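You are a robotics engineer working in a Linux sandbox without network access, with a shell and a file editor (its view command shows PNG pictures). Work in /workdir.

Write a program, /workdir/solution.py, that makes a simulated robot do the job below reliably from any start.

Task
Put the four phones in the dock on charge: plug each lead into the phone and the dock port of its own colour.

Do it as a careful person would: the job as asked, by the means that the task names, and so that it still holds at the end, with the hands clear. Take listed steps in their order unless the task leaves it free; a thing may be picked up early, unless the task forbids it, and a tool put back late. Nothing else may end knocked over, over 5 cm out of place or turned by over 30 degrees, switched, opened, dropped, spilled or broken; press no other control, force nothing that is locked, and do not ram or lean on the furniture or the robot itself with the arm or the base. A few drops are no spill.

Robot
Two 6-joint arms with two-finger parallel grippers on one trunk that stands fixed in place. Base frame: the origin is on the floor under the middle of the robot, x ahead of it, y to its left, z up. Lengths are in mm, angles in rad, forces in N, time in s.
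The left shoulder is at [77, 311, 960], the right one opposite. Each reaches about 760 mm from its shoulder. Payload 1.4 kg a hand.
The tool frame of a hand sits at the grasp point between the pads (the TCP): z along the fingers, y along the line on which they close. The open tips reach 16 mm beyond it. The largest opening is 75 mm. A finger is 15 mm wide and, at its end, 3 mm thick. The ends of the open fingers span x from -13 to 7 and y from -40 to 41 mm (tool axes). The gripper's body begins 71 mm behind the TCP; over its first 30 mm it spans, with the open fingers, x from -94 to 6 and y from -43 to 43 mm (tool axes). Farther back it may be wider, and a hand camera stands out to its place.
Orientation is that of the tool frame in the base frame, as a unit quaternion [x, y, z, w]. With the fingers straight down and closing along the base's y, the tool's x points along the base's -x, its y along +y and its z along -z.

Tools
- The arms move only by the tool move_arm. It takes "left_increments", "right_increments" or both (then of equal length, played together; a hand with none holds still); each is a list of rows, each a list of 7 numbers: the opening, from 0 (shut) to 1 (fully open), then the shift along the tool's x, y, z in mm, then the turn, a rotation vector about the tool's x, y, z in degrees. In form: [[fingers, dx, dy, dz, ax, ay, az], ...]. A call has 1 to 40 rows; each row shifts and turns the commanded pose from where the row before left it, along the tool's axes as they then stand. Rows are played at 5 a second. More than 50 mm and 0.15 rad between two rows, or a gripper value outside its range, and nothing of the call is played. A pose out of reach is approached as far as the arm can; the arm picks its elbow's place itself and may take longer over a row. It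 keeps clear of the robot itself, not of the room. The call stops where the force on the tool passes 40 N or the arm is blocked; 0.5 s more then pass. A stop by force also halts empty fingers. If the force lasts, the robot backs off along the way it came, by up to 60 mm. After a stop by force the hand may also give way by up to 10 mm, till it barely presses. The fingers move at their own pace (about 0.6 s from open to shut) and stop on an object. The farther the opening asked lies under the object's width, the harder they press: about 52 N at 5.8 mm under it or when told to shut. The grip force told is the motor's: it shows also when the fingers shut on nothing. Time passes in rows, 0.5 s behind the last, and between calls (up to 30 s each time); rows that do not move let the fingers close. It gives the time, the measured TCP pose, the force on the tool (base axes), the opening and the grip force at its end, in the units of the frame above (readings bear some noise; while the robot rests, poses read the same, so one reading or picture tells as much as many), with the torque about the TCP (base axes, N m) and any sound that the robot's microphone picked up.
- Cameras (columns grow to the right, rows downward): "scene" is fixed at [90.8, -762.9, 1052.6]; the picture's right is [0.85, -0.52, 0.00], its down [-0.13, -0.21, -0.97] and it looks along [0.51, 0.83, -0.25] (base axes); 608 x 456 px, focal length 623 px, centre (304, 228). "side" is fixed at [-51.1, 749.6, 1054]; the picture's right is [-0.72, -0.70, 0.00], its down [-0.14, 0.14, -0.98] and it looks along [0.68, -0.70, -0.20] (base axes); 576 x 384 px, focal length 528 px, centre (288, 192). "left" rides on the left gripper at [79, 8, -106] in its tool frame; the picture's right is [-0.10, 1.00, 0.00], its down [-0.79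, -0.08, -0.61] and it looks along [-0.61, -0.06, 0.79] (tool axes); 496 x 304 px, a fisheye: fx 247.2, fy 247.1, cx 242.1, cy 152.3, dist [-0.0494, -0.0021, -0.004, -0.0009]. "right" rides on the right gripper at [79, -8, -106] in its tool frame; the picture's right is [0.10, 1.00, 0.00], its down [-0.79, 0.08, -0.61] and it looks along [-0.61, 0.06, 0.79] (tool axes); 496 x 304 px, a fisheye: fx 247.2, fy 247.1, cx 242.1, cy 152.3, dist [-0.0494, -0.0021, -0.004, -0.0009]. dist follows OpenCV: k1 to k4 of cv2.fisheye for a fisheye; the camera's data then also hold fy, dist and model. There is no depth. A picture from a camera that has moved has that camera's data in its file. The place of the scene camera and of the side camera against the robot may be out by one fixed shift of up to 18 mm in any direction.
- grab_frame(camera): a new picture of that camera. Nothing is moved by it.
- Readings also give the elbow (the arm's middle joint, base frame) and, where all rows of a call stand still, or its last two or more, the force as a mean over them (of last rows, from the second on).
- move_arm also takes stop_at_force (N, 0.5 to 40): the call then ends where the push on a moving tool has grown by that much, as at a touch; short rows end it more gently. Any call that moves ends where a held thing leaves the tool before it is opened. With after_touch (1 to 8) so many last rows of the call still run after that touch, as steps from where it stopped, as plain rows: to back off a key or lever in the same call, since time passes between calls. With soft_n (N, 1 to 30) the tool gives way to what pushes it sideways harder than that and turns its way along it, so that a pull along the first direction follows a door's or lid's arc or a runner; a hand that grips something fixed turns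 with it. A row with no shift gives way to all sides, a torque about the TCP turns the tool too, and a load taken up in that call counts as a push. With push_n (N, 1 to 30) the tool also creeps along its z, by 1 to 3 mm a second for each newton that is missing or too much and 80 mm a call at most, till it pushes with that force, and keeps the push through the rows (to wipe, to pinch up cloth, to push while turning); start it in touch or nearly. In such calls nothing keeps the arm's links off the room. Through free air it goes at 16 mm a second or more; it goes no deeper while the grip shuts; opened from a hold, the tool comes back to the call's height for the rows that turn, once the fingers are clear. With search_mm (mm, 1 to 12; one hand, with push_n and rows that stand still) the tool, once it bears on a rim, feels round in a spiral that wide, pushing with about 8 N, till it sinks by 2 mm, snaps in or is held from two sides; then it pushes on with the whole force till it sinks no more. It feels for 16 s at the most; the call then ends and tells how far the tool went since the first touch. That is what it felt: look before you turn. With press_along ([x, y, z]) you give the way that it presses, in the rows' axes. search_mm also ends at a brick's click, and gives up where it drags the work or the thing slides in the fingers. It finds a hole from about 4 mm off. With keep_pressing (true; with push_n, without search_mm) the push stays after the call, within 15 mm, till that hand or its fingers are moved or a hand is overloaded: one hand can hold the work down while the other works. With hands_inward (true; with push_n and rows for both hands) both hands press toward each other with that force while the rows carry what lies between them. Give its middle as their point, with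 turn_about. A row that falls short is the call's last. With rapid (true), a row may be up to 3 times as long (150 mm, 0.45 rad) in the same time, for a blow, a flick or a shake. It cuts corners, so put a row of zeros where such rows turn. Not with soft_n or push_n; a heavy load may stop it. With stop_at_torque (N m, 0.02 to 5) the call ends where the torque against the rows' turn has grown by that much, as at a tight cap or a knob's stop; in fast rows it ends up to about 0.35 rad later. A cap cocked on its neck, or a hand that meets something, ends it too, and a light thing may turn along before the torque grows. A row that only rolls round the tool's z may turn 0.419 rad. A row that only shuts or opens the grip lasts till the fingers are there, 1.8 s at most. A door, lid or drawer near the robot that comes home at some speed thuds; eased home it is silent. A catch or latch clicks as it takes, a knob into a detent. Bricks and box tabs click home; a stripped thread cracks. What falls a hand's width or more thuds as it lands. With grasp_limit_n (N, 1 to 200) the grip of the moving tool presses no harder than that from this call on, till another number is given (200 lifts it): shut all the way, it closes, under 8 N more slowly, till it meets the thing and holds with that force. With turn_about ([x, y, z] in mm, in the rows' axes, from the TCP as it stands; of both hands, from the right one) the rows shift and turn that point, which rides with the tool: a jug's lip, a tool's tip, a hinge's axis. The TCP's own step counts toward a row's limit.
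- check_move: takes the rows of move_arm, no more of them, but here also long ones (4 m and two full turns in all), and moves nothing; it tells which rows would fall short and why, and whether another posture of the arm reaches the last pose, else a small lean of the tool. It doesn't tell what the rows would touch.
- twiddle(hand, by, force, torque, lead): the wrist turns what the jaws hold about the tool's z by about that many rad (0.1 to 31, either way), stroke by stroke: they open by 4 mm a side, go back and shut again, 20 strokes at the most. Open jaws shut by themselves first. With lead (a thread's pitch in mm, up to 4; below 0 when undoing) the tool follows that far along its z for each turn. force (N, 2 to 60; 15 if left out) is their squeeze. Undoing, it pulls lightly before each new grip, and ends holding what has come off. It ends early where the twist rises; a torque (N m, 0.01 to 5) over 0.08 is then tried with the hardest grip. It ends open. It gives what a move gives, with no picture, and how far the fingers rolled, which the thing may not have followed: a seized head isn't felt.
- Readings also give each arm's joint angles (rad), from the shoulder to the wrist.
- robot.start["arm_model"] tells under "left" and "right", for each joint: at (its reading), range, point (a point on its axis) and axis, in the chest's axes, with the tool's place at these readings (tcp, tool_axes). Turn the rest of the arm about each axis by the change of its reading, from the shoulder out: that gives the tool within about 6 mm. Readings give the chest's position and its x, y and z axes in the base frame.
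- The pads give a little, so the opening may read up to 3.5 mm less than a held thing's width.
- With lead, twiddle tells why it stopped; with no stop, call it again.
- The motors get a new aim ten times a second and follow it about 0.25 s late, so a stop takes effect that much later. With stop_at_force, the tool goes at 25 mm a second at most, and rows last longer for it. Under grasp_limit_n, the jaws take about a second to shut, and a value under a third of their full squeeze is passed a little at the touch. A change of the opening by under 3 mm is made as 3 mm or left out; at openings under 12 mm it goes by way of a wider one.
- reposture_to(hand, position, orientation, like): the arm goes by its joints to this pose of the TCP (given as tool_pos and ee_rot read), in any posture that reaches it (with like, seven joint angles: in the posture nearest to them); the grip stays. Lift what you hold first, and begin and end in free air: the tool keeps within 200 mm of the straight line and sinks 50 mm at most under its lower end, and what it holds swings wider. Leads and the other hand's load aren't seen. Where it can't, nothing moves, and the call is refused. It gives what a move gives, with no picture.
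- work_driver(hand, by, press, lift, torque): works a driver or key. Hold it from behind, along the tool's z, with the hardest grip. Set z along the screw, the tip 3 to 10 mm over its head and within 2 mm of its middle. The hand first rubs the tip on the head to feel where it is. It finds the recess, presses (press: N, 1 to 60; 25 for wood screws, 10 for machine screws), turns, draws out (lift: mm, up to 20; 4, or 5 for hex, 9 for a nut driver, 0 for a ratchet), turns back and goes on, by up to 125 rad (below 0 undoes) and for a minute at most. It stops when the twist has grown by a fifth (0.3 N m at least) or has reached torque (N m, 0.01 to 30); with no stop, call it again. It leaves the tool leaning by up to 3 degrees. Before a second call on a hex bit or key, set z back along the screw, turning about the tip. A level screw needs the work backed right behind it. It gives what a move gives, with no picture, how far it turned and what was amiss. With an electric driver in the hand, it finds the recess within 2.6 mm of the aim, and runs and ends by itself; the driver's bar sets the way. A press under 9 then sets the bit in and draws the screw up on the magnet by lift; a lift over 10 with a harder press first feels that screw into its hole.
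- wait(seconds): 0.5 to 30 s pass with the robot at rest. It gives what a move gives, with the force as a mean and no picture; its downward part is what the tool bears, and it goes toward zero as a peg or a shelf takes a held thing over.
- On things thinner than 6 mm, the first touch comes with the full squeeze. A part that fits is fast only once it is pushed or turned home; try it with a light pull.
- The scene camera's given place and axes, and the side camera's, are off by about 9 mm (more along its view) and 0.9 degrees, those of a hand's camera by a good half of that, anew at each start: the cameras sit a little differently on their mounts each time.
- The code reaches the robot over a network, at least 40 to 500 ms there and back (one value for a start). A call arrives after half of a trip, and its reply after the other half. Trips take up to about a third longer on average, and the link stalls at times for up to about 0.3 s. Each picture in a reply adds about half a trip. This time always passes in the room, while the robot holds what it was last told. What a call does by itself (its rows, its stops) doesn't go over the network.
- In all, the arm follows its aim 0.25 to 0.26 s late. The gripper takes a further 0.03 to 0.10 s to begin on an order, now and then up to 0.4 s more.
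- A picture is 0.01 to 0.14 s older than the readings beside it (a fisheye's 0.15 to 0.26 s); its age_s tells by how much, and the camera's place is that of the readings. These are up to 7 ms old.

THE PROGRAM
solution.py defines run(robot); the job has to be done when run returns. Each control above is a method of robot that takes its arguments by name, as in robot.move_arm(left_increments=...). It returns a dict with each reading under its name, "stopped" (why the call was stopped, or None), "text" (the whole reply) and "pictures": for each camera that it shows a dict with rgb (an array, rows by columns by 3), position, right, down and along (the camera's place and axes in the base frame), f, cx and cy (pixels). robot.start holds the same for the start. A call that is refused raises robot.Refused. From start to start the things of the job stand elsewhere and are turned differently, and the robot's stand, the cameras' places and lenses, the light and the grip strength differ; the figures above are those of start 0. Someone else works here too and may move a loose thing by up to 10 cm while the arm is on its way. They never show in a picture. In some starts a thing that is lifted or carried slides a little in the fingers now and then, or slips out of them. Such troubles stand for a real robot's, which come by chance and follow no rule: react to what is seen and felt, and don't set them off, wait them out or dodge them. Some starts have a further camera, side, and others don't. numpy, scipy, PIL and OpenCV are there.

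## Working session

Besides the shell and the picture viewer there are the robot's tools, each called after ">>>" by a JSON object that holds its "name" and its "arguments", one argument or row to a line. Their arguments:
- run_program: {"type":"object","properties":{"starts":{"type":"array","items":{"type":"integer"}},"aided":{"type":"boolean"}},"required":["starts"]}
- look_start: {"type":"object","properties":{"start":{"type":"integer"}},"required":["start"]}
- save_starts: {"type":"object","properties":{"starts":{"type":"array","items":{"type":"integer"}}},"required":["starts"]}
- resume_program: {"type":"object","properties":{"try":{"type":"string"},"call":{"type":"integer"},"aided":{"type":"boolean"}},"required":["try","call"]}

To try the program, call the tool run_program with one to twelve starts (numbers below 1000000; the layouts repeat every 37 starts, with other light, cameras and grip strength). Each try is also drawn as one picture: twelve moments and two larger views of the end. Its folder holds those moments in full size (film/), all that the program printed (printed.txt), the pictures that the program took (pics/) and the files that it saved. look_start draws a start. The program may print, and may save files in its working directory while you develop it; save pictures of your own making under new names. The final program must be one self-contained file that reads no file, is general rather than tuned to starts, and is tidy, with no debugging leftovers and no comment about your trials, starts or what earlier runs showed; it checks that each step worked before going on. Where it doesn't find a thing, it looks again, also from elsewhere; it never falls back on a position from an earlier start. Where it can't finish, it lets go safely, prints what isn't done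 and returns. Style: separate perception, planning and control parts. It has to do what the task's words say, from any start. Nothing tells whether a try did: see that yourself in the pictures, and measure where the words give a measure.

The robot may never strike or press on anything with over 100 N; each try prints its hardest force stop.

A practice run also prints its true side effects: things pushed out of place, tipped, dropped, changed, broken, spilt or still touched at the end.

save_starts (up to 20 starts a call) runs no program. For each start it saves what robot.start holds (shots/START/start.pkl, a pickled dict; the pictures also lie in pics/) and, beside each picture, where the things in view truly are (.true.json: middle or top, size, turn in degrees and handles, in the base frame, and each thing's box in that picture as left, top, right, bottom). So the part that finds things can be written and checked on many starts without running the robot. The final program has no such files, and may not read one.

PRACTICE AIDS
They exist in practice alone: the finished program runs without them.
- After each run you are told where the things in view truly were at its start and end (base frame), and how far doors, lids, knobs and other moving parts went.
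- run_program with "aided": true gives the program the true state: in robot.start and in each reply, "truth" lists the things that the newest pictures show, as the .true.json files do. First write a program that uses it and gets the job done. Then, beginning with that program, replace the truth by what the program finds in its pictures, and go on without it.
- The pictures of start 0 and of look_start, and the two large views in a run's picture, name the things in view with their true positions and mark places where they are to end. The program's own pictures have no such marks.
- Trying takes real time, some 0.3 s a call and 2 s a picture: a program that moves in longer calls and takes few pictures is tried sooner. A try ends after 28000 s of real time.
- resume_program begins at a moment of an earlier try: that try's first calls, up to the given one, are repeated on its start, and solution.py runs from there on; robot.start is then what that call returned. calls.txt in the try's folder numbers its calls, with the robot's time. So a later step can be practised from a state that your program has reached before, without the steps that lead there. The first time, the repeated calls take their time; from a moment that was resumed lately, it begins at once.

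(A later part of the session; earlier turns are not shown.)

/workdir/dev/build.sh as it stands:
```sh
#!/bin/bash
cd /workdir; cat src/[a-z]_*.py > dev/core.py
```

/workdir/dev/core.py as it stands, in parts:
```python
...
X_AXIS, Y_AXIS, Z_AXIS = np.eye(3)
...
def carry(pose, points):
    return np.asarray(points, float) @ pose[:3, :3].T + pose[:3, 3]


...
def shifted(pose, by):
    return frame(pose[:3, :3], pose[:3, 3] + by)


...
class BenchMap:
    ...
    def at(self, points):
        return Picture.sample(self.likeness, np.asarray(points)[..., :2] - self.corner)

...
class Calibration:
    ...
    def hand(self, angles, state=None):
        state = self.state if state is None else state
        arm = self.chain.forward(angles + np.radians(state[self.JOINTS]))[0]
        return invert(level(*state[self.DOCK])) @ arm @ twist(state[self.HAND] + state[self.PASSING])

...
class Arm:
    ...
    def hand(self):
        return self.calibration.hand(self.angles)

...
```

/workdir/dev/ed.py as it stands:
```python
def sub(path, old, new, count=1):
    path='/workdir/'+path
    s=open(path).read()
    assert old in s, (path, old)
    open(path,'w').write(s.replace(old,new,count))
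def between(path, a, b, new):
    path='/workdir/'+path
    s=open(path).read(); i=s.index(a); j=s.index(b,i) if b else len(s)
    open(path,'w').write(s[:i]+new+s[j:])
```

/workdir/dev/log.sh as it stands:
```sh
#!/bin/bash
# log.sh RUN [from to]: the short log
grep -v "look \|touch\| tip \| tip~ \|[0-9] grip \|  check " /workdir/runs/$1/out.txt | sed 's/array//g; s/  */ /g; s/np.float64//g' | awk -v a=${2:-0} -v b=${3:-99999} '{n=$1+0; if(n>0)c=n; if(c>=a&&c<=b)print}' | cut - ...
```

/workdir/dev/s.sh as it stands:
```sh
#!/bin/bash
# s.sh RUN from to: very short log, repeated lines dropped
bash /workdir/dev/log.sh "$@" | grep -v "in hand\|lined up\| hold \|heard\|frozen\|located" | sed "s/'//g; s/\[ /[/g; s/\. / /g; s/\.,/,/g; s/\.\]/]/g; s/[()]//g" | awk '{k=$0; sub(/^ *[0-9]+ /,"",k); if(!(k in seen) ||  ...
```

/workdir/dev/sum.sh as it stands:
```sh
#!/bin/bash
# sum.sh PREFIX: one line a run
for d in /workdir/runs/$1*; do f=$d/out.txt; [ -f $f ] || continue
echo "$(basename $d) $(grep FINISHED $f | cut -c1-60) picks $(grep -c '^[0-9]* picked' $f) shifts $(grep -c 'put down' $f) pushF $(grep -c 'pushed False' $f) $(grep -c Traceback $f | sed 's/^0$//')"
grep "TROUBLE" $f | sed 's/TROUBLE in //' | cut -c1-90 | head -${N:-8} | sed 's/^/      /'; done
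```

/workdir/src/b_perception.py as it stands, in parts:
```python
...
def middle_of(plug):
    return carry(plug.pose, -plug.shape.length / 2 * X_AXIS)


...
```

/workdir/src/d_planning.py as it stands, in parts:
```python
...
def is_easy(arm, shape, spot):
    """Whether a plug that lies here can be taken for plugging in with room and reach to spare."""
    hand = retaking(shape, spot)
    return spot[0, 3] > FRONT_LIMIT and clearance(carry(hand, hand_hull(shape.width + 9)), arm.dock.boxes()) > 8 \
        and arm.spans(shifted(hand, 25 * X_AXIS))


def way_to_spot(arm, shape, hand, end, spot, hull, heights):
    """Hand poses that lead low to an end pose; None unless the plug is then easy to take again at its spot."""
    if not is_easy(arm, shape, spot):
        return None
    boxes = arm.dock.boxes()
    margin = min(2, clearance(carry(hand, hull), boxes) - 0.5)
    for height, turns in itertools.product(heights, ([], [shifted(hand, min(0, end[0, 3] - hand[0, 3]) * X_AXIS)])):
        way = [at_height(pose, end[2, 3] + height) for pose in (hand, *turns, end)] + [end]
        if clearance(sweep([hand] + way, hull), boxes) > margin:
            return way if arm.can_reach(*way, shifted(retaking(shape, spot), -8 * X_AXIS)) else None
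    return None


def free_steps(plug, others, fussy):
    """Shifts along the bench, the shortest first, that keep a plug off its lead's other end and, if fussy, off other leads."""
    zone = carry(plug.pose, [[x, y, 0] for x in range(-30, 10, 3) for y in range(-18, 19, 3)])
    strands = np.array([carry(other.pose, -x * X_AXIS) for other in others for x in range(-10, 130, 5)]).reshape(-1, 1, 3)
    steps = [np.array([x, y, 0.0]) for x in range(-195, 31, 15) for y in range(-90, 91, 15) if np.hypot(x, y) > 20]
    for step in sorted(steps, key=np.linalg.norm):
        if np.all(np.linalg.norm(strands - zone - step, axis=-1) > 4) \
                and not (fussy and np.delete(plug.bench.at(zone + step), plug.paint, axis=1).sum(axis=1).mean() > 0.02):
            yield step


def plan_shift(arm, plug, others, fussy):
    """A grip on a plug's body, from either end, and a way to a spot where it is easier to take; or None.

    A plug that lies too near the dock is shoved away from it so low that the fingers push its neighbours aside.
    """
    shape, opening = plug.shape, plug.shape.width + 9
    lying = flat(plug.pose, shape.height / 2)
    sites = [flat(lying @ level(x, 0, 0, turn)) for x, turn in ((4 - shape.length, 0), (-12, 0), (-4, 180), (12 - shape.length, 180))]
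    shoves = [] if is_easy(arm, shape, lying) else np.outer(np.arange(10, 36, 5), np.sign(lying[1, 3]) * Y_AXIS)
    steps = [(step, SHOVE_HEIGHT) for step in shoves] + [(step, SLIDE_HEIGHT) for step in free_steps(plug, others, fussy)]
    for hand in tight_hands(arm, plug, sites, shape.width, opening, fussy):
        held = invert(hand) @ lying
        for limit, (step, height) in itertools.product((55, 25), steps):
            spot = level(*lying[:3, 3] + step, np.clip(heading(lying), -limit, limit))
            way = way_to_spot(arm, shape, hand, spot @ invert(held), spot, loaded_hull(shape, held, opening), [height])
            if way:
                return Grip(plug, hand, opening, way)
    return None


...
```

>>> {"name": "run_program", "arguments": {
  "starts": [6,9,10,12,18,19,21,24,26,27,28,30],
  "aided": true
}}

```text
start 6: the program ran to its end; ended at 1003 s after 578 calls; force stops 0; side effects: none; picture: runs/032_start6/film.png
truly, at the start (base frame, mm): yellow lead middle [341.0, 428.0, 722.0]; wide yellow plug middle [429.0, 422.0, 724.0], turned -108.0 degrees; slim yellow plug middle [416.0, 382.0, 724.0], turned -108.0 degrees; purple lead middle [307.0, 339.0, 722.0]; wide purple plug middle [395.0, 330.0, 724.0], turned -110.0 degrees; slim purple plug middle [381.0, 290.0, 724.0], turned -110.0 degrees; green lead middle [326.0, -182.0, 722.0]; wide green plug middle [412.0, -164.0, 724.0], turned -92.0 degrees; slim green plug middle [411.0, -206.0, 724.0], turned -92.0 degrees; orange lead middle [448.0, -219.0, 722.0]; wide orange plug middle [511.0, -152.0, 724.0], turned -74.0 degrees; slim orange plug middle [523.0, -192.0, 724.0], turned -74.0 degrees; yellow phone middle [437.0, 193.0, 771.0], turned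 -89.0 degrees; purple phone middle [439.0, 111.0, 771.0], turned -89.0 degrees; charging dock middle [443.0, 70.0, 748.0], turned -89.0 degrees; green phone middle [440.0, 29.0, 771.0], turned -89.0 degrees
truly, at the end (base frame, mm): yellow lead middle [275.0, 211.0, 743.0]; wide yellow plug middle [358.0, 234.0, 742.0], turned -90.0 degrees; slim yellow plug middle [359.0, 193.0, 771.0], turned -89.0 degrees; purple lead middle [276.0, 128.0, 743.0]; wide purple plug middle [359.0, 152.0, 742.0], turned -90.0 degrees; slim purple plug middle [360.0, 111.0, 771.0], turned -89.0 degrees; green lead middle [281.0, 6.0, 745.0]; wide green plug middle [361.0, -13.0, 742.0], turned -90.0 degrees; slim green plug middle [360.0, 27.0, 771.0], turned -89.0 degrees; orange lead middle [282.0, -84.0, 763.0]; wide orange plug middle [362.0, -95.0, 742.0], turned -90.0 degrees; slim orange plug middle [362.0, -54.0, 771.0], turned -89.0 degrees; orange phone middle [444.0, -53.0, 771.0], turned -90.0 degrees; yellow phone middle [442.0, 194.0, 771.0], turned -90.0 degrees; curing lamp key middle [595.0, 340.0, 784.0], slid to -0.0 (shut 0.0, open 2.0); ultraviolet curing lamp middle [595.0, 380.0, 752.0], turned -90.0 degrees
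truly, parts that move: curing lamp key slides from 0 (shut) to 2 (open) mm: -0 at the start, -0 to -0 on the way, -0 at the end

start 9: the program ran to its end; ended at 1044 s after 606 calls; force stops 1, the hardest at 40 N; side effects: none; picture: runs/032_start9/film.png
truly, at the start (base frame, mm): yellow lead middle [468.0, 382.0, 722.0]; wide yellow plug middle [544.0, 425.0, 724.0], turned -74.0 degrees; slim yellow plug middle [556.0, 385.0, 724.0], turned -74.0 degrees; purple lead middle [388.0, 310.0, 722.0]; wide purple plug middle [476.0, 307.0, 724.0], turned -106.0 degrees; slim purple plug middle [465.0, 267.0, 724.0], turned -106.0 degrees; green lead middle [461.0, -181.0, 722.0]; wide green plug middle [548.0, -166.0, 724.0], turned -94.0 degrees; slim green plug middle [545.0, -208.0, 724.0], turned -94.0 degrees; orange lead middle [360.0, -283.0, 722.0]; wide orange plug middle [441.0, -247.0, 724.0], turned -80.0 degrees; slim orange plug middle [449.0, -288.0, 724.0], turned -80.0 degrees; teal phone middle [665.0, -440.0, 724.0], turned 86.0 degrees
truly, at the end (base frame, mm): yellow lead middle [348.0, 192.0, 742.0]; wide yellow plug middle [432.0, 210.0, 742.0], turned -90.0 degrees; slim yellow plug middle [432.0, 169.0, 771.0], turned -90.0 degrees; purple lead middle [347.0, 107.0, 743.0]; wide purple plug middle [432.0, 128.0, 742.0], turned -90.0 degrees; slim purple plug middle [431.0, 88.0, 771.0], turned -90.0 degrees; green lead middle [351.0, -17.0, 746.0]; wide green plug middle [430.0, -36.0, 742.0], turned -91.0 degrees; slim green plug middle [431.0, 4.0, 771.0], turned -90.0 degrees; orange lead middle [350.0, -98.0, 745.0]; wide orange plug middle [430.0, -118.0, 742.0], turned -91.0 degrees; slim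 orange plug middle [430.0, -78.0, 771.0], turned -90.0 degrees; curing lamp key middle [645.0, 340.0, 784.0], slid to -0.0 (shut 0.0, open 2.0); orange phone middle [512.0, -78.0, 771.0], turned -90.0 degrees; yellow phone middle [514.0, 168.0, 771.0], turned -90.0 degrees; ultraviolet curing lamp middle [645.0, 380.0, 752.0], turned -90.0 degrees
truly, parts that move: curing lamp key slides from 0 (shut) to 2 (open) mm: -0 at the start, -0 to -0 on the way, -0 at the end
Setback: the right arm was held up.

start 10: the program ran to its end; ended at 758 s after 633 calls; force stops 0; side effects: none; picture: runs/032_start10/film.png
truly, at the start (base frame, mm): yellow lead middle [439.0, 392.0, 722.0]; wide yellow plug middle [527.0, 392.0, 724.0], turned -104.0 degrees; slim yellow plug middle [517.0, 351.0, 724.0], turned -104.0 degrees; purple lead middle [445.0, 279.0, 722.0]; wide purple plug middle [531.0, 293.0, 724.0], turned -94.0 degrees; slim purple plug middle [529.0, 251.0, 724.0], turned -94.0 degrees; green lead middle [424.0, -238.0, 722.0]; wide green plug middle [509.0, -215.0, 724.0], turned -88.0 degrees; slim green plug middle [511.0, -257.0, 724.0], turned -88.0 degrees; orange lead middle [457.0, -323.0, 722.0]; wide orange plug middle [542.0, -300.0, 724.0], turned -89.0 degrees; slim orange plug middle [543.0, -342.0, 724.0], turned -89.0 degrees; orange phone middle [501.0, -126.0, 771.0], turned -88.0 degrees; green phone middle [498.0, -44.0, 771.0], turned -88.0 degrees; purple phone middle [496.0, 38.0, 771.0], turned -88.0 degrees; charging dock middle [500.0, -3.0, 748.0], turned -88.0 degrees
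truly, at the end (base frame, mm): yellow lead middle [327.0, 135.0, 742.0]; wide yellow plug middle [410.0, 158.0, 742.0], turned -88.0 degrees; slim yellow plug middle [411.0, 117.0, 771.0], turned -88.0 degrees; purple lead middle [329.0, 56.0, 742.0]; wide purple plug middle [413.0, 76.0, 742.0], turned -88.0 degrees; slim purple plug middle [413.0, 36.0, 771.0], turned -88.0 degrees; green lead middle [338.0, -71.0, 746.0]; wide green plug middle [418.0, -88.0, 742.0], turned -88.0 degrees; slim green plug middle [417.0, -48.0, 771.0], turned -88.0 degrees; orange lead middle [341.0, -156.0, 747.0]; wide orange plug middle [421.0, -170.0, 742.0], turned -89.0 degrees; slim orange plug middle [420.0, -129.0, 771.0], turned -88.0 degrees; yellow phone middle [494.0, 120.0, 771.0], turned -88.0 degrees; orange phone middle [502.0, -126.0, 771.0], turned -88.0 degrees; curing lamp key middle [645.0, 290.0, 784.0], slid to -0.0 (shut 0.0, open 2.0); ultraviolet curing lamp middle [645.0, 330.0, 752.0], turned -90.0 degrees
truly, parts that move: curing lamp key slides from 0 (shut) to 2 (open) mm: -0 at the start, -0 to -0 on the way, -0 at the end

start 12: the program ran to its end; ended at 794 s after 585 calls; force stops 0; side effects: none; picture: runs/032_start12/film.png
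truly, at the start (base frame, mm): yellow lead middle [420.0, 440.0, 722.0]; wide yellow plug middle [506.0, 459.0, 724.0], turned -91.0 degrees; slim yellow plug middle [505.0, 417.0, 724.0], turned -91.0 degrees; purple lead middle [389.0, 297.0, 722.0]; wide purple plug middle [477.0, 309.0, 724.0], turned -96.0 degrees; slim purple plug middle [472.0, 267.0, 724.0], turned -96.0 degrees; green lead middle [438.0, -190.0, 722.0]; wide green plug middle [525.0, -174.0, 724.0], turned -93.0 degrees; slim green plug middle [523.0, -216.0, 724.0], turned -93.0 degrees; orange lead middle [404.0, -342.0, 722.0]; wide orange plug middle [480.0, -298.0, 724.0], turned -74.0 degrees; slim orange plug middle [492.0, -338.0, 724.0], turned -74.0 degrees; yellow phone middle [489.0, 178.0, 771.0], turned -89.0 degrees; purple phone middle [490.0, 96.0, 771.0], turned -89.0 degrees; orange phone middle [494.0, -68.0, 771.0], turned -89.0 degrees; green phone middle [492.0, 14.0, 771.0], turned -89.0 degrees
truly, at the end (base frame, mm): yellow lead middle [322.0, 197.0, 742.0]; wide yellow plug middle [406.0, 218.0, 742.0], turned -89.0 degrees; slim yellow plug middle [407.0, 177.0, 771.0], turned -89.0 degrees; purple lead middle [324.0, 112.0, 743.0]; wide purple plug middle [408.0, 136.0, 742.0], turned -89.0 degrees; slim purple plug middle [408.0, 96.0, 771.0], turned -89.0 degrees; green lead middle [331.0, -12.0, 745.0]; wide green plug middle [411.0, -28.0, 742.0], turned -89.0 degrees; slim green plug middle [410.0, 11.0, 771.0], turned -89.0 degrees; orange lead middle [333.0, -95.0, 746.0]; wide orange plug middle [413.0, -110.0, 742.0], turned -89.0 degrees; slim orange plug middle [412.0, -70.0, 771.0], turned -89.0 degrees; orange phone middle [495.0, -68.0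, 771.0], turned -89.0 degrees; yellow phone middle [489.0, 179.0, 771.0], turned -89.0 degrees; curing lamp key middle [645.0, 340.0, 784.0], slid to -0.0 (shut 0.0, open 2.0); ultraviolet curing lamp middle [645.0, 380.0, 752.0], turned -90.0 degrees
truly, parts that move: curing lamp key slides from 0 (shut) to 2 (open) mm: -0 at the start, -0 to -0 on the way, -0 at the end

start 18: the program ran to its end; ended at 811 s after 643 calls; force stops 0; side effects: none; picture: runs/032_start18/film.png
truly, at the start (base frame, mm): yellow lead middle [409.0, 464.0, 722.0]; wide yellow plug middle [494.0, 484.0, 724.0], turned -90.0 degrees; slim yellow plug middle [494.0, 442.0, 724.0], turned -90.0 degrees; purple lead middle [420.0, 387.0, 722.0]; wide purple plug middle [508.0, 388.0, 724.0], turned -103.0 degrees; slim purple plug middle [498.0, 347.0, 724.0], turned -103.0 degrees; green lead middle [464.0, -133.0, 722.0]; wide green plug middle [547.0, -101.0, 724.0], turned -83.0 degrees; slim green plug middle [552.0, -142.0, 724.0], turned -83.0 degrees; orange lead middle [351.0, -193.0, 722.0]; wide orange plug middle [439.0, -204.0, 724.0], turned -111.0 degrees; slim orange plug middle [424.0, -243.0, 724.0], turned -111.0 degrees; orange phone middle [510.0, -8.0, 771.0], turned -86.0 degrees; green phone middle [505.0, 74.0, 771.0], turned -86.0 degrees; charging dock middle [505.0, 115.0, 748.0], turned -86.0 degrees; purple phone middle [499.0, 156.0, 771.0], turned -86.0 degrees
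truly, at the end (base frame, mm): yellow lead middle [327.0, 247.0, 742.0]; wide yellow plug middle [409.0, 273.0, 742.0], turned -86.0 degrees; slim yellow plug middle [412.0, 232.0, 771.0], turned -86.0 degrees; purple lead middle [332.0, 165.0, 743.0]; wide purple plug middle [415.0, 191.0, 742.0], turned -86.0 degrees; slim purple plug middle [418.0, 150.0, 771.0], turned -86.0 degrees; green lead middle [346.0, 36.0, 747.0]; wide green plug middle [426.0, 27.0, 742.0], turned -87.0 degrees; slim green plug middle [423.0, 68.0, 771.0], turned -86.0 degrees; orange lead middle [351.0, -37.0, 745.0]; wide orange plug middle [432.0, -55.0, 742.0], turned -86.0 degrees; slim orange plug middle [429.0, -14.0, 771.0], turned -86.0 degrees; yellow phone middle [494.0, 238.0, 771.0], turned -86.0 degrees; orange phone middle [511.0, -8.0, 771.0], turned -86.0 degrees; curing lamp key middle [645.0, 390.0, 784.0], slid to -0.0 (shut 0.0, open 2.0); microfibre cloth middle [646.0, -227.0, 723.0], its own corners [[715.0, -294.0, 723.0], [711.0, -164.0, 725.0], [581.0, -163.0, 723.0], [585.0, -292.0, 723.0]], 100% lying open
truly, parts that move: curing lamp key slides from 0 (shut) to 2 (open) mm: -0 at the start, -0 to -0 on the way, -0 at the end

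start 19: the program ran to its end; ended at 969 s after 560 calls; force stops 0; side effects: none; picture: runs/032_start19/film.png
truly, at the start (base frame, mm): yellow lead middle [524.0, 340.0, 722.0]; wide yellow plug middle [608.0, 365.0, 724.0], turned -88.0 degrees; slim yellow plug middle [610.0, 323.0, 724.0], turned -88.0 degrees; purple lead middle [417.0, 268.0, 722.0]; wide purple plug middle [502.0, 289.0, 724.0], turned -90.0 degrees; slim purple plug middle [502.0, 247.0, 724.0], turned -90.0 degrees; green lead middle [503.0, -262.0, 722.0]; wide green plug middle [581.0, -222.0, 724.0], turned -77.0 degrees; slim green plug middle [591.0, -263.0, 724.0], turned -77.0 degrees; orange lead middle [407.0, -307.0, 722.0]; wide orange plug middle [493.0, -326.0, 724.0], turned -116.0 degrees; slim orange plug middle [475.0, -364.0, 724.0], turned -116.0 degrees; orange phone middle [523.0, -119.0, 771.0], turned -96.0 degrees; green phone middle [532.0, -37.0, 771.0], turned -96.0 degrees; purple phone middle [541.0, 44.0, 771.0], turned -96.0 degrees; charging dock middle [539.0, 3.0, 748.0], turned -96.0 degrees
truly, at the end (base frame, mm): yellow lead middle [387.0, 167.0, 742.0]; wide yellow plug middle [473.0, 176.0, 742.0], turned -96.0 degrees; slim yellow plug middle [468.0, 136.0, 771.0], turned -96.0 degrees; purple lead middle [378.0, 81.0, 743.0]; wide purple plug middle [464.0, 94.0, 742.0], turned -96.0 degrees; slim purple plug middle [459.0, 54.0, 771.0], turned -96.0 degrees; green lead middle [369.0, -54.0, 746.0]; wide green plug middle [446.0, -69.0, 742.0], turned -97.0 degrees; slim green plug middle [451.0, -29.0, 771.0], turned -96.0 degrees; orange lead middle [359.0, -125.0, 746.0]; wide orange plug middle [437.0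, -151.0, 742.0], turned -97.0 degrees; slim orange plug middle [442.0, -110.0, 771.0], turned -96.0 degrees; curing lamp key middle [695.0, 290.0, 784.0], slid to -0.0 (shut 0.0, open 2.0); ultraviolet curing lamp middle [695.0, 330.0, 752.0], turned -90.0 degrees; yellow phone middle [550.0, 127.0, 771.0], turned -96.0 degrees; orange phone middle [524.0, -119.0, 771.0], turned -96.0 degrees
truly, parts that move: curing lamp key slides from 0 (shut) to 2 (open) mm: -0 at the start, -0 to -0 on the way, -0 at the end

start 21: the program ran to its end; ended at 855 s after 585 calls; force stops 0; side effects: none; picture: runs/032_start21/film.png
truly, at the start (base frame, mm): yellow lead middle [329.0, 435.0, 722.0]; wide yellow plug middle [413.0, 408.0, 724.0], turned -122.0 degrees; slim yellow plug middle [391.0, 372.0, 724.0], turned -122.0 degrees; purple lead middle [445.0, 299.0, 722.0]; wide purple plug middle [527.0, 329.0, 724.0], turned -84.0 degrees; slim purple plug middle [532.0, 287.0, 724.0], turned -84.0 degrees; green lead middle [548.0, -156.0, 722.0]; wide green plug middle [632.0, -131.0, 724.0], turned -87.0 degrees; slim green plug middle [634.0, -173.0, 724.0], turned -87.0 degrees; orange lead middle [395.0, -297.0, 722.0]; wide orange plug middle [483.0, -290.0, 724.0], turned -99.0 degrees; slim orange plug middle [476.0, -331.0, 724.0], turned -99.0 degrees; ultraviolet curing lamp plug middle [640.0, 608.0, 805.0], turned 0.0 degrees
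truly, at the end (base frame, mm): yellow lead middle [341.0, 212.0, 743.0]; wide yellow plug middle [426.0, 228.0, 742.0], turned -95.0 degrees; slim yellow plug middle [423.0, 187.0, 771.0], turned -95.0 degrees; purple lead middle [333.0, 132.0, 743.0]; wide purple plug middle [419.0, 146.0, 742.0], turned -95.0 degrees; slim purple plug middle [415.0, 106.0, 771.0], turned -95.0 degrees; green lead middle [388.0, 22.0, 738.0]; wide green plug middle [403.0, -17.0, 742.0], turned -96.0 degrees; slim green plug middle [407.0, 23.0, 771.0], turned -95.0 degrees; orange lead middle [317.0, -77.0, 747.0]; wide orange plug middle [396.0, -99.0, 742.0], turned -96.0 degrees; slim orange plug middle [400.0, -59.0, 771.0], turned -95.0 degrees; curing lamp key middle [645.0, 340.0, 784.0], slid to -0.0 (shut 0.0, open 2.0); ultraviolet curing lamp middle [645.0, 380.0, 752.0], turned -90.0 degrees; orange phone middle [481.0, -66.0, 771.0], turned -95.0 degrees; yellow phone middle [505.0, 179.0, 771.0], turned -95.0 degrees
truly, parts that move: curing lamp key slides from 0 (shut) to 2 (open) mm: -0 at the start, -0 to -0 on the way, -0 at the end

start 24: the program ran to its end; ended at 826 s after 687 calls; force stops 0; side effects: none; picture: runs/032_start24/film.png
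truly, at the start (base frame, mm): yellow lead middle [361.0, 465.0, 722.0]; wide yellow plug middle [443.0, 497.0, 724.0], turned -82.0 degrees; slim yellow plug middle [449.0, 455.0, 724.0], turned -82.0 degrees; purple lead middle [457.0, 410.0, 722.0]; wide purple plug middle [540.0, 440.0, 724.0], turned -84.0 degrees; slim purple plug middle [545.0, 398.0, 724.0], turned -84.0 degrees; green lead middle [551.0, -51.0, 722.0]; wide green plug middle [639.0, -39.0, 724.0], turned -96.0 degrees; slim green plug middle [635.0, -81.0, 724.0], turned -96.0 degrees; orange lead middle [389.0, -133.0, 722.0]; wide orange plug middle [471.0, -164.0, 724.0], turned -125.0 degrees; slim orange plug middle [447.0, -199.0, 724.0], turned -125.0 degrees; orange phone middle [467.0, 47.0, 771.0], turned -94.0 degrees; green phone middle [473.0, 129.0, 771.0], turned -94.0 degrees; charging dock middle [479.0, 170.0, 748.0], turned -94.0 degrees; purple phone middle [478.0, 211.0, 771.0], turned -94.0 degrees
truly, at the end (base frame, mm): yellow lead middle [320.0, 322.0, 744.0]; wide yellow plug middle [405.0, 339.0, 742.0], turned -94.0 degrees; slim yellow plug middle [403.0, 298.0, 771.0], turned -94.0 degrees; purple lead middle [314.0, 243.0, 744.0]; wide purple plug middle [400.0, 258.0, 742.0], turned -94.0 degrees; slim purple plug middle [397.0, 217.0, 771.0], turned -94.0 degrees; green lead middle [305.0, 135.0, 675.0]; wide green plug middle [289.0, 149.0, 528.0], turned 95.0 degrees; slim green plug middle [391.0, 134.0, 770.0], turned -94.0 degrees; orange lead middle [304.0, 33.0, 744.0]; wide orange plug middle [383.0, 12.0, 742.0], turned -94.0 degrees; slim orange plug middle [386.0, 52.0, 770.0], turned -94.0 degrees; orange phone middle [468.0, 46.0,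 771.0], turned -94.0 degrees; yellow phone middle [485.0, 293.0, 771.0], turned -94.0 degrees; curing lamp key middle [645.0, 440.0, 784.0], slid to -0.0 (shut 0.0, open 2.0); ultraviolet curing lamp middle [645.0, 480.0, 752.0], turned -90.0 degrees
truly, parts that move: curing lamp key slides from 0 (shut) to 2 (open) mm: -0 at the start, -0 to -0 on the way, -0 at the end; new phone battery pull tab turns from -9 (shut) to 180 (open) degrees: -9 at the start, -9 to -9 on the way, -9 at the end
Not done: the wide plug of the green lead is not in its port.

start 26: the program ran to its end; ended at 929 s after 622 calls; force stops 0; side effects: none; picture: runs/032_start26/film.png
truly, at the start (base frame, mm): yellow lead middle [420.0, 430.0, 723.0]; wide yellow plug middle [483.0, 488.0, 724.0], turned -60.0 degrees; slim yellow plug middle [506.0, 455.0, 724.0], turned -64.0 degrees; purple lead middle [413.0, 377.0, 723.0]; wide purple plug middle [500.0, 385.0, 725.0], turned -101.0 degrees; slim purple plug middle [496.0, 342.0, 724.0], turned -99.0 degrees; green lead middle [518.0, -147.0, 722.0]; wide green plug middle [600.0, -112.0, 724.0], turned -81.0 degrees; slim green plug middle [604.0, -153.0, 724.0], turned -81.0 degrees; orange lead middle [416.0, -214.0, 722.0]; wide orange plug middle [499.0, -211.0, 724.0], turned -103.0 degrees; slim orange plug middle [503.0, -229.0, 724.0], turned -89.0 degrees; yellow phone middle [530.0, 230.0, 771.0], turned -95.0 degrees; purple phone middle [523.0, 148.0, 771.0], turned -95.0 degrees; green phone middle [516.0, 66.0, 771.0], turned -95.0 degrees; charging dock middle [522.0, 107.0, 748.0], turned -95.0 degrees
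truly, at the end (base frame, mm): yellow lead middle [368.0, 254.0, 741.0]; wide yellow plug middle [452.0, 277.0, 742.0], turned -94.0 degrees; slim yellow plug middle [449.0, 237.0, 770.0], turned -95.0 degrees; purple lead middle [363.0, 196.0, 742.0]; wide purple plug middle [445.0, 197.0, 742.0], turned -97.0 degrees; slim purple plug middle [442.0, 156.0, 771.0], turned -95.0 degrees; green lead middle [355.0, 45.0, 744.0]; wide green plug middle [431.0, 33.0, 742.0], turned -95.0 degrees; slim green plug middle [435.0, 73.0, 771.0], turned -95.0 degrees; orange lead middle [346.0, -25.0, 744.0]; wide orange plug middle [424.0, -49.0, 742.0], turned -95.0 degrees; slim orange plug middle [428.0, -9.0, 771.0], turned -95.0 degrees; orange phone middle [509.0, -16.0, 771.0], turned -95.0 degrees; yellow phone middle [531.0, 230.0, 771.0], turned -95.0 degrees; curing lamp key middle [695.0, 390.0, 784.0], slid to -0.0 (shut 0.0, open 2.0); ultraviolet curing lamp middle [695.0, 430.0, 752.0], turned -90.0 degrees
truly, parts that move: curing lamp key slides from 0 (shut) to 2 (open) mm: -0 at the start, -0 to -0 on the way, -0 at the end

start 27: the program ran to its end; ended at 703 s after 557 calls; force stops 0; side effects: none; picture: runs/032_start27/film.png
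truly, at the start (base frame, mm): yellow lead middle [280.0, 337.0, 722.0]; wide yellow plug middle [368.0, 342.0, 724.0], turned -100.0 degrees; slim yellow plug middle [360.0, 301.0, 724.0], turned -100.0 degrees; purple lead middle [427.0, 273.0, 722.0]; wide purple plug middle [509.0, 306.0, 724.0], turned -82.0 degrees; slim purple plug middle [515.0, 265.0, 724.0], turned -82.0 degrees; green lead middle [323.0, -223.0, 722.0]; wide green plug middle [411.0, -225.0, 724.0], turned -105.0 degrees; slim green plug middle [400.0, -266.0, 724.0], turned -105.0 degrees; orange lead middle [379.0, -342.0, 722.0]; wide orange plug middle [464.0, -319.0, 724.0], turned -88.0 degrees; slim orange plug middle [466.0, -361.0, 724.0], turned -88.0 degrees; orange phone middle [463.0, -104.0, 771.0], turned -90.0 degrees; yellow phone middle [463.0, 142.0, 771.0], turned -90.0 degrees; purple phone middle [463.0, 60.0, 771.0], turned -90.0 degrees; green phone middle [463.0, -22.0, 771.0], turned -90.0 degrees
truly, at the end (base frame, mm): yellow lead middle [297.0, 159.0, 743.0]; wide yellow plug middle [381.0, 183.0, 742.0], turned -90.0 degrees; slim yellow plug middle [381.0, 142.0, 771.0], turned -90.0 degrees; purple lead middle [297.0, 76.0, 744.0]; wide purple plug middle [381.0, 101.0, 742.0], turned -90.0 degrees; slim purple plug middle [381.0, 60.0, 771.0], turned -90.0 degrees; green lead middle [301.0, -43.0, 746.0]; wide green plug middle [381.0, -64.0, 742.0], turned -90.0 degrees; slim green plug middle [381.0, -23.0, 771.0], turned -90.0 degrees; orange lead middle [301.0, -126.0, 747.0]; wide orange plug middle [381.0, -146.0, 742.0], turned -90.0 degrees; slim orange plug middle [382.0, -105.0, 771.0], turned -90.0 degrees; curing lamp key middle [595.0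, 290.0, 784.0], slid to -0.0 (shut 0.0, open 2.0); ultraviolet curing lamp middle [595.0, 330.0, 752.0], turned -90.0 degrees; yellow phone middle [464.0, 141.0, 771.0], turned -90.0 degrees; orange phone middle [464.0, -105.0, 771.0], turned -90.0 degrees
truly, parts that move: curing lamp key slides from 0 (shut) to 2 (open) mm: -0 at the start, -0 to -0 on the way, -0 at the end

start 28: the program ran to its end; ended at 978 s after 625 calls; force stops 0; side effects: none; picture: runs/032_start28/film.png
truly, at the start (base frame, mm): yellow lead middle [320.0, 437.0, 723.0]; wide yellow plug middle [408.0, 446.0, 724.0], turned -98.0 degrees; slim yellow plug middle [402.0, 404.0, 725.0], turned -98.0 degrees; purple lead middle [413.0, 392.0, 722.0]; wide purple plug middle [500.0, 400.0, 724.0], turned -99.0 degrees; slim purple plug middle [494.0, 359.0, 724.0], turned -99.0 degrees; green lead middle [371.0, -162.0, 722.0]; wide green plug middle [452.0, -128.0, 724.0], turned -81.0 degrees; slim green plug middle [459.0, -169.0, 724.0], turned -81.0 degrees; orange lead middle [392.0, -263.0, 722.0]; wide orange plug middle [474.0, -230.0, 724.0], turned -82.0 degrees; slim orange plug middle [480.0, -271.0, 724.0], turned -82.0 degrees; ultraviolet curing lamp plug middle [590.0, 658.0, 805.0], turned 0.0 degrees; teal phone middle [615.0, -390.0, 724.0], turned 86.0 degrees; ultraviolet curing lamp cord middle [586.0, 584.0, 732.0]; red phone middle [615.0, -500.0, 724.0], turned 98.0 degrees
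truly, at the end (base frame, mm): yellow lead middle [290.0, 252.0, 742.0]; wide yellow plug middle [374.0, 274.0, 742.0], turned -91.0 degrees; slim yellow plug middle [373.0, 233.0, 770.0], turned -91.0 degrees; purple lead middle [290.0, 172.0, 736.0]; wide purple plug middle [373.0, 192.0, 742.0], turned -92.0 degrees; slim purple plug middle [372.0, 149.0, 771.0], turned -83.0 degrees; green lead middle [291.0, 46.0, 746.0]; wide green plug middle [371.0, 28.0, 742.0], turned -91.0 degrees; slim green plug middle [371.0, 68.0, 771.0], turned -91.0 degrees; orange lead middle [290.0, -37.0, 747.0]; wide orange plug middle [370.0, -54.0, 742.0], turned -91.0 degrees; slim orange plug middle [371.0, -14.0, 771.0], turned -91.0 degrees; curing lamp key middle [595.0, 390.0, 784.0], slid to -0.0 (shut 0.0, open 2.0); ultraviolet curing lamp middle [595.0, 430.0, 752.0], turned -90.0 degrees; yellow phone middle [456.0, 231.0, 771.0], turned -91.0 degrees; orange phone middle [453.0, -14.0, 771.0], turned -91.0 degrees
truly, parts that move: curing lamp key slides from 0 (shut) to 2 (open) mm: -0 at the start, -0 to -0 on the way, -0 at the end; bath start key slides from 0 (shut) to 2 (open) mm: -0 at the start, -0 to -0 on the way, -0 at the end; ultrasonic bath lid turns from 0 (shut) to 100 (open) degrees: -0 at the start, -0 to -0 on the way, -0 at the end

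start 30: the program ran to its end; ended at 795 s after 561 calls; force stops 0; side effects: none; picture: runs/032_start30/film.png
truly, at the start (base frame, mm): yellow lead middle [442.0, 446.0, 722.0]; wide yellow plug middle [529.0, 436.0, 724.0], turned -110.0 degrees; slim yellow plug middle [515.0, 396.0, 724.0], turned -110.0 degrees; purple lead middle [403.0, 329.0, 722.0]; wide purple plug middle [489.0, 344.0, 724.0], turned -94.0 degrees; slim purple plug middle [487.0, 302.0, 724.0], turned -94.0 degrees; green lead middle [391.0, -181.0, 722.0]; wide green plug middle [475.0, -153.0, 724.0], turned -86.0 degrees; slim green plug middle [478.0, -195.0, 724.0], turned -86.0 degrees; orange lead middle [341.0, -285.0, 722.0]; wide orange plug middle [427.0, -265.0, 724.0], turned -91.0 degrees; slim orange plug middle [426.0, -307.0, 724.0], turned -91.0 degrees; orange phone middle [483.0, -55.0, 771.0], turned -87.0 degrees; green phone middle [479.0, 27.0, 771.0], turned -87.0 degrees; purple phone middle [475.0, 109.0, 771.0], turned -87.0 degrees; charging dock middle [480.0, 68.0, 748.0], turned -87.0 degrees
truly, at the end (base frame, mm): yellow lead middle [304.0, 204.0, 742.0]; wide yellow plug middle [386.0, 227.0, 742.0], turned -87.0 degrees; slim yellow plug middle [389.0, 187.0, 771.0], turned -87.0 degrees; purple lead middle [308.0, 122.0, 742.0]; wide purple plug middle [391.0, 146.0, 742.0], turned -87.0 degrees; slim purple plug middle [393.0, 105.0, 771.0], turned -87.0 degrees; green lead middle [319.0, -8.0, 745.0]; wide green plug middle [400.0, -18.0, 742.0], turned -87.0 degrees; slim green plug middle [398.0, 22.0, 771.0], turned -87.0 degrees; orange lead middle [323.0, -85.0, 746.0]; wide orange plug middle [404.0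, -100.0, 742.0], turned -87.0 degrees; slim orange plug middle [402.0, -60.0, 771.0], turned -87.0 degrees; yellow phone middle [471.0, 191.0, 771.0], turned -87.0 degrees; orange phone middle [484.0, -55.0, 771.0], turned -87.0 degrees; curing lamp key middle [645.0, 340.0, 784.0], slid to -0.0 (shut 0.0, open 2.0); ultraviolet curing lamp middle [645.0, 380.0, 752.0], turned -90.0 degrees
truly, parts that move: curing lamp key slides from 0 (shut) to 2 (open) mm: -0 at the start, -0 to -0 on the way, -0 at the end
```

```bash
cd /workdir/dev; bash sum.sh 032; for s in 6 9 10 12 18 19 21 24 26 27 28 30; do echo -n "$s: "; grep "^[0-9]* seated" ../runs/032_start$s/out.txt | tail -8 | awk '{printf "%s ", $5}'; echo; done
```

```text
032_start10 FINISHED 8 calls 633 clock 758.4 picks 9 shifts 1 pushF 0 
032_start12 FINISHED 8 calls 585 clock 794.0 picks 9 shifts 1 pushF 0 
032_start18 FINISHED 8 calls 643 clock 810.9 picks 10 shifts 3 pushF 0 
032_start19 FINISHED 8 calls 560 clock 968.9 picks 8 shifts 0 pushF 0 
032_start21 FINISHED 8 calls 585 clock 854.4 picks 9 shifts 1 pushF 0 
032_start24 FINISHED 7 calls 687 clock 825.9 picks 8 shifts 1 pushF 0 
032_start26 FINISHED 8 calls 622 clock 928.9 picks 9 shifts 2 pushF 0 
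032_start27 FINISHED 8 calls 557 clock 702.7 picks 8 shifts 0 pushF 0 
032_start28 FINISHED 8 calls 625 clock 978.1 picks 8 shifts 0 pushF 0 
032_start30 FINISHED 8 calls 561 clock 794.8 picks 9 shifts 1 pushF 0 
032_start6 FINISHED 8 calls 578 clock 1002.4 picks 8 shifts 0 pushF 0 
032_start9 FINISHED 8 calls 606 clock 1043.4 picks 9 shifts 1 pushF 0 
6: -0.4 0.7 -0.8 0.3 0.3 0.0 -0.7 -0.0 
9: -0.6 0.3 0.1 0.4 -0.4 -0.2 0.1 0.2 
10: 0.2 0.2 1.1 0.0 0.0 0.2 -0.9 0.4 
12: -0.2 0.1 0.5 0.2 -0.2 -0.2 -1.1 0.3 
18: -0.3 0.3 -0.0 0.2 -0.1 0.3 -0.1 -0.1 
19: -0.6 -1.5 0.9 0.6 -0.3 0.1 -0.3 0.3 
21: -0.1 0.1 -0.1 0.2 -1.6 -1.1 0.1 0.2 
24: 0.1 -0.0 0.3 -0.1 0.6 -0.0 -0.7 -0.6 
26: -0.2 -0.2 0.3 0.5 0.1 -0.4 -0.4 -0.8 
27: -0.5 -0.0 0.1 0.4 0.1 0.3 -0.3 -0.0 
28: 0.7 1.0 1.4 0.5 0.1 0.2 -0.7 -0.2 
30: -0.1 0.3 -0.0 0.3 -0.4 0.3 -0.1 0.2 
```

```bash
cd /workdir/dev; for s in 9 21; do grep located ../runs/032_start$s/out.txt | cut -c1-120; done; grep -B6 -A3 '!!' ../runs/032_start9/out.txt | sed 's/array//g; s/  */ /g' | cut -c1-200; echo; bash s.sh 032_start24 300 560
```

```text
20 located left [422.8  50.5 723.9  -0.6   0.   -0.4   0.7   4.4   1.1   0.5] [  0.4 -10.4  -8.6]
40 located right [419.6  49.7 723.3  -0.1  -0.4  -0.2   0.1   5.8  -1.4  -0.3] [-1.1 -1.6 -7. ]
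20 located left [418.4  65.9 713.9  -5.1   0.1   0.4   0.7   0.    0.6   1.8] [ 2.   0.5 -1.8]
40 located right [424.2  61.  714.   -6.1  -0.1   0.6   0.6  -0.5   0.4  -0.3] [5.5 3.9 0.7]
 147 tip [ 1.7 0.1 0.2 -0.1 -0.4 0.3] F [-5.8 -0.8 -1.5] (([-20., 83., 22.]), -1, 91)
 149 tip [ 3.2 0.2 0.2 0. -0.1 0.2] F [-11.8 0.1 0.1] (([-18., 83., 22.]), -1, 91)
 151 tip [ 4.3 0.3 0.2 -0. 0. 0.1] F [-15.1 0.1 -1. ] (([-17., 83., 22.]), -1, 90)
 153 tip [ 4.6 0.3 0.2 -0. 0.5 -0.3] F [-16.5 -1.8 0.6] (([-17., 83., 22.]), -1, 90)
 154 heard: snap
 155 pushed True [-3.7 1.3 4.7] (([-13., 83., 22.]), -1, 90)
 !! 161 stopped in row 2 (right hand): the force on the tool passed its limit at 40 N (the readings are from after the stop); the commanded pose is now the measured one []
-- recover
175 seated wide purple 0.5 (1.0, 1.0) {'wide': (([-13., 83., 22.]), 0, 90), 'slim': (([-13., 42., 51.]), 0, 91)}
== connect 0 t 186

 302 plugs green [wide, [262, -197, 5, -0], 0.67, 415, slim, [261, -239, 4, 2], 0.81, 408]
 302 plan grip wide fussy None
 305 plan shift wide fussy [240 -197 5 -10 -29 19] 25.0 [225 -287 5 -10 -29 19]
 307 plugs green [slim, [261, -241, 2, -2], 0.71, 173, wide, [262, -198, 2, -1], 0.67, 175]
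317 picked wide w 15.4 [1.8 -0.9 -0.3] 0.79, 0.79
325 put down [225.1 -286.6 4.5 -10 -28.6 19.4]
 330 plugs green [slim, [257, -238, 4, 20], 0.75, 404, wide, [256, -290, 4, -17], 0.89, 399]
 333 plugs green [slim, [255, -240, 2, 23], 0.79, 169, wide, [252, -291, 6, -20], 0.91, 155]
358 picked slim w 11.8 [-0.6 -1 0 ] 0.71, 0.76
 359 carry [[255, -241, 22], [225, -250, 22], [-51, -250, 22], [-51, -41, 22], [-21, -41, 22], [-21, -41, 33]]
 385 pushed True [-3.6 -4.3 1.9] [-13, -42, 50], 1, 92
397 seated slim green -0.0 1.0, 1.0 {wide: [-116, -34, -192], -171, 2, slim: [-13, -42, 50], 0, 92}
 400 plugs green []
== connect 3 t 416
 430 plugs orange [slim, [79, -377, 4, -23], 0.81, 306, wide, [90, -340, 4, -16], 0.94, 302]
 433 plugs orange [slim, [81, -375, 2, -21], 0.78, 176, wide, [90, -338, 2, -14], 0.79, 174]
443 picked wide w 14.9 [-0.1 -1 0 ] 0.89, 0.89
 445 carry [[89, -339, 22], [89, -339, 22], [-38, -250, 22], [-38, -205, 22], [-23, -205, 22], [-23, -205, 22]]
 477 pushed True [1.5 1 2.8] [-13, -164, 22], 0, 89
489 seated wide orange -0.2 0.95, 0.95 {wide: [-13, -164, 22], 0, 89, slim: [-7, -328, 4], -38, 90}
 492 plugs orange [slim, [2, -337, 3, -43], 0.75, 306]
 495 plugs orange [slim, [4, -335, 2, -38], 0.83, 177]
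504 picked slim w 11.8 [0.1 -1.1 0.4] 0.91, 0.91
 505 carry [[1, -336, 42], [1, -336, 42], [-51, -250, 42], [-51, -123, 42], [-21, -123, 42], [-21, -123, 33]]
 538 pushed True [0.2 1.6 3 ] [-13, -124, 50], 1, 93
550 seated slim orange -0.4 1.0, 1.0 {wide: [-13, -164, 22], 0, 90, slim: [-13, -124, 50], 0, 92}
555 seated slim yellow -0.1 1.0, 1.0 {wide: [-14, 163, 22], 0, 90, slim: [-13, 122, 51], 0, 91}
558 seated wide yellow 0.4 1.0, 1.0 {wide: [-14, 163, 22], 0, 90, slim: [-13, 122, 51], 0, 91}
```

View /workdir/runs/032_start24/film.png

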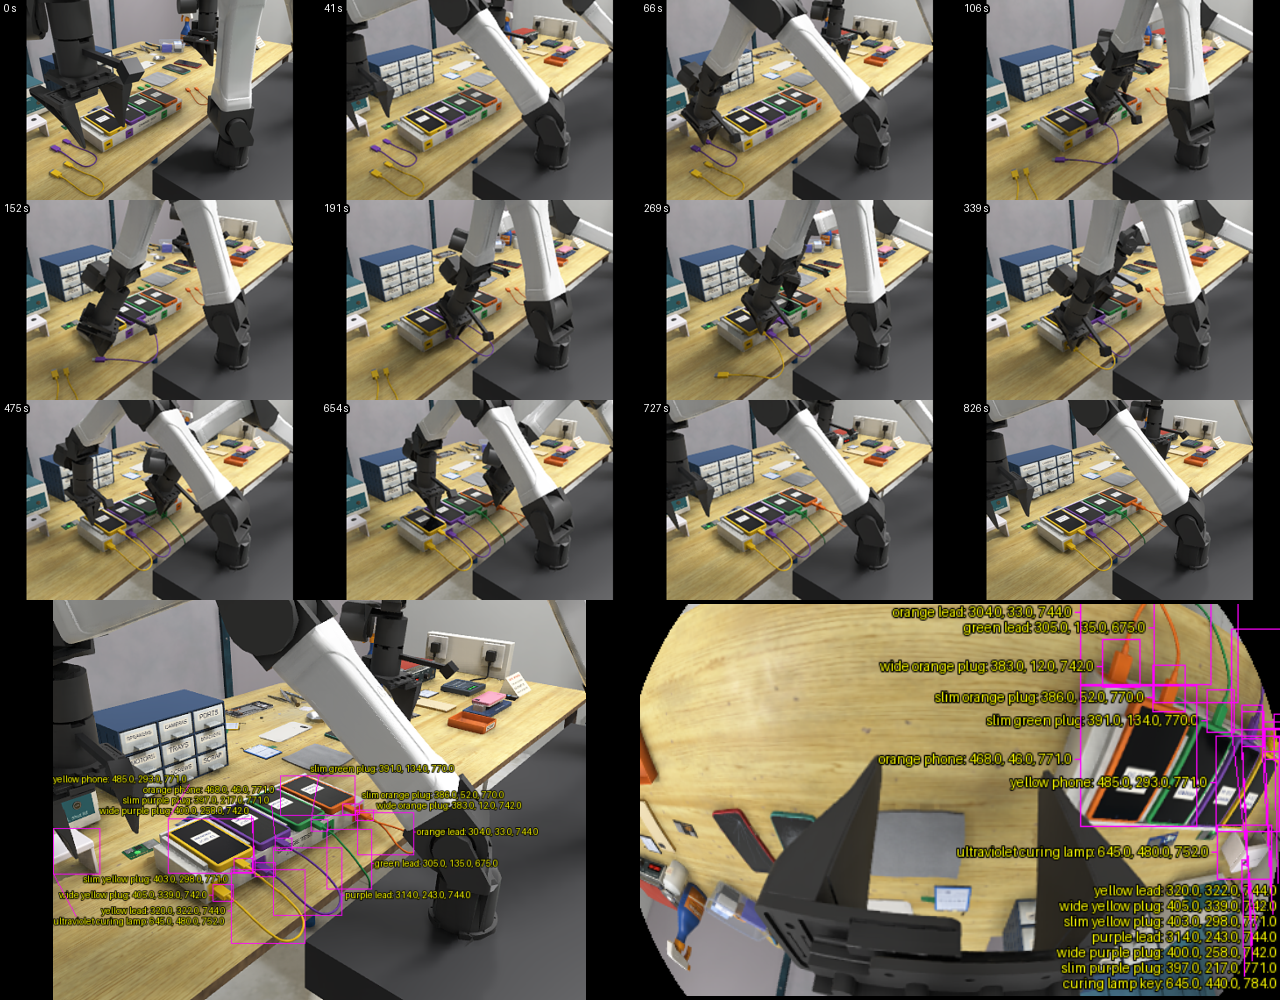

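```bash
cd /workdir/dev; cat shots.py; ls ../runs/032_start24/ | grep -E "^(3[0-9][0-9]|40[0-9])_" | tr '\n' ' '; python3 shots.py 032_start24 a.png 3 0.9 302 307 330 333 365 367 369 397 400
```

```text
from dbg import *
run,out,cols,k=sys.argv[1],sys.argv[2],int(sys.argv[3]),float(sys.argv[4])
ims=[]
for n in sys.argv[5:]:
    r=run
    if ':' in n: r,n=n.split(':'); r=run.split('_start')[0]+'_start'+r
    f=sorted(glob.glob(f'/workdir/runs/{r}/[0-9]*_*t.pkl'),key=lambda f:abs(int(f.split('/')[-1].split('_')[0])-int(n)+.1))[0]
    p,d=kept(f); im=canvas(p,k); cv2.putText(im,r[4:]+' '+f.split('/')[-1][:-4],(3,16),0,.55,(0,0,255),2); ims.append(im)
cv2.imwrite('/workdir/v/'+out,grid(ims,cols))
302_right.pkl 307_right.pkl 316_right.pkl 330_right.pkl 333_right.pkl 344_right.pkl 357_right.pkl 364_left.pkl 369_right.pkl 372_right.pkl 374_right.pkl 381_right.pkl 383_right.pkl 397_right.pkl 400_right.pkl 403_right.pkl 406_right.pkl 409_right.pkl 
```

View /workdir/v/a.png

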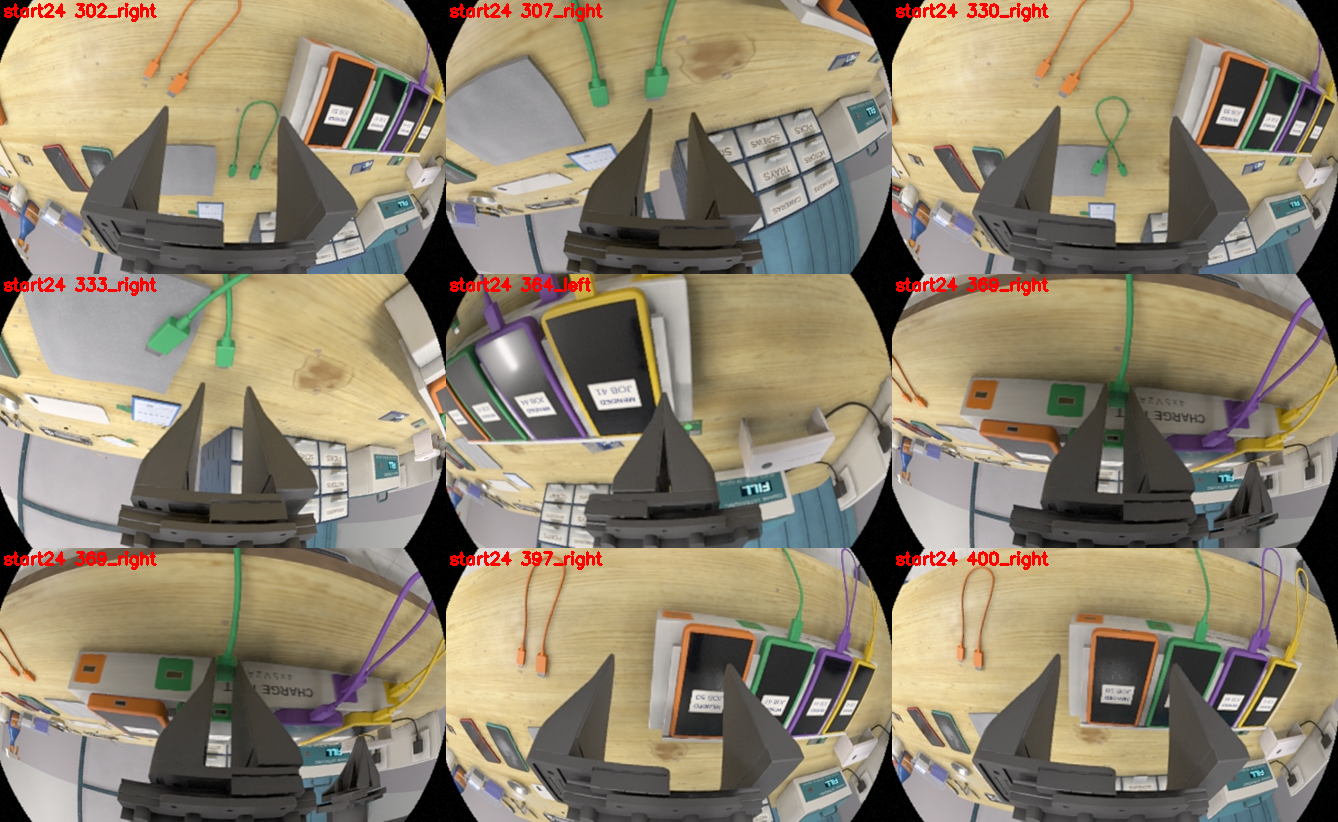

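```bash
cd /workdir/dev; grep -H "pinched" ../runs/0{25,27,31,32}*/out.txt | sed 's/..\/runs\///' | head -20; cat > e2.py <<'E'
from ed import *
between('src/d_planning.py','def free_steps','def plan_shift','''def free_steps(plug, others, fussy):
    """Shifts along the bench, the shortest first, that take a plug neither across nor onto its
    lead's other end and, if fussy, not onto other leads."""
    zone = carry(plug.pose, [[x, y, 0] for x in range(-30, 10, 3) for y in range(-18, 19, 3)])
    strands = np.array([carry(other.pose, -x * X_AXIS) for other in others for x in range(-10, 130, 5)]).reshape(-1, 1, 3)
    steps = [np.array([x, y, 0.0]) for x in range(-195, 31, 15) for y in range(-90, 91, 15) if np.hypot(x, y) > 20]
    for step in sorted(steps, key=np.linalg.norm):
        covered = np.vstack([zone + step, middle_of(plug) + np.outer(np.linspace(0, 1, 40), step)])
        if np.all(np.linalg.norm((strands - covered)[..., :2], axis=-1) > 4) \\
                and not (fussy and np.delete(plug.bench.at(zone + step), plug.paint, axis=1).sum(axis=1).mean() > 0.02):
            yield step


''')
sub('src/d_planning.py','''    shoves = [] if is_easy(arm, shape, lying) else np.outer(np.arange(10, 36, 5), np.sign(lying[1, 3]) * Y_AXIS)
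''','''    shoves = [] if is_easy(arm, shape, lying) else [(x, y * np.sign(lying[1, 3]), 0) for x in (0, -20, -40) for y in range(10, 36, 5)]
''')
sub('src/d_planning.py','''    for height, turns in itertools.product(heights, ([], [shifted(hand, min(0, end[0, 3] - hand[0, 3]) * X_AXIS)])):
''','''    step = end[:3, 3] - hand[:3, 3]
    for height, turns in itertools.product(heights, ([], [shifted(hand, min(0, step[0]) * X_AXIS)], [shifted(hand, step * Y_AXIS)])):
''')
E
python3 e2.py; bash build.sh; python3 -c "import core"
```

```text
025_start29/out.txt:1642 pinched 3.8
027_start0/out.txt:323 pinched 0.8
031_start20/out.txt:117 pinched 1.7
031_start20/out.txt:434 pinched 0.0
031_start23/out.txt:329 pinched 0.3
031_start4/out.txt:116 pinched 0.0
031_start7/out.txt:555 pinched 0.0
031_start8/out.txt:409 pinched 1.3
032_start18/out.txt:440 pinched 1.1
032_start26/out.txt:470 pinched 2.8
```

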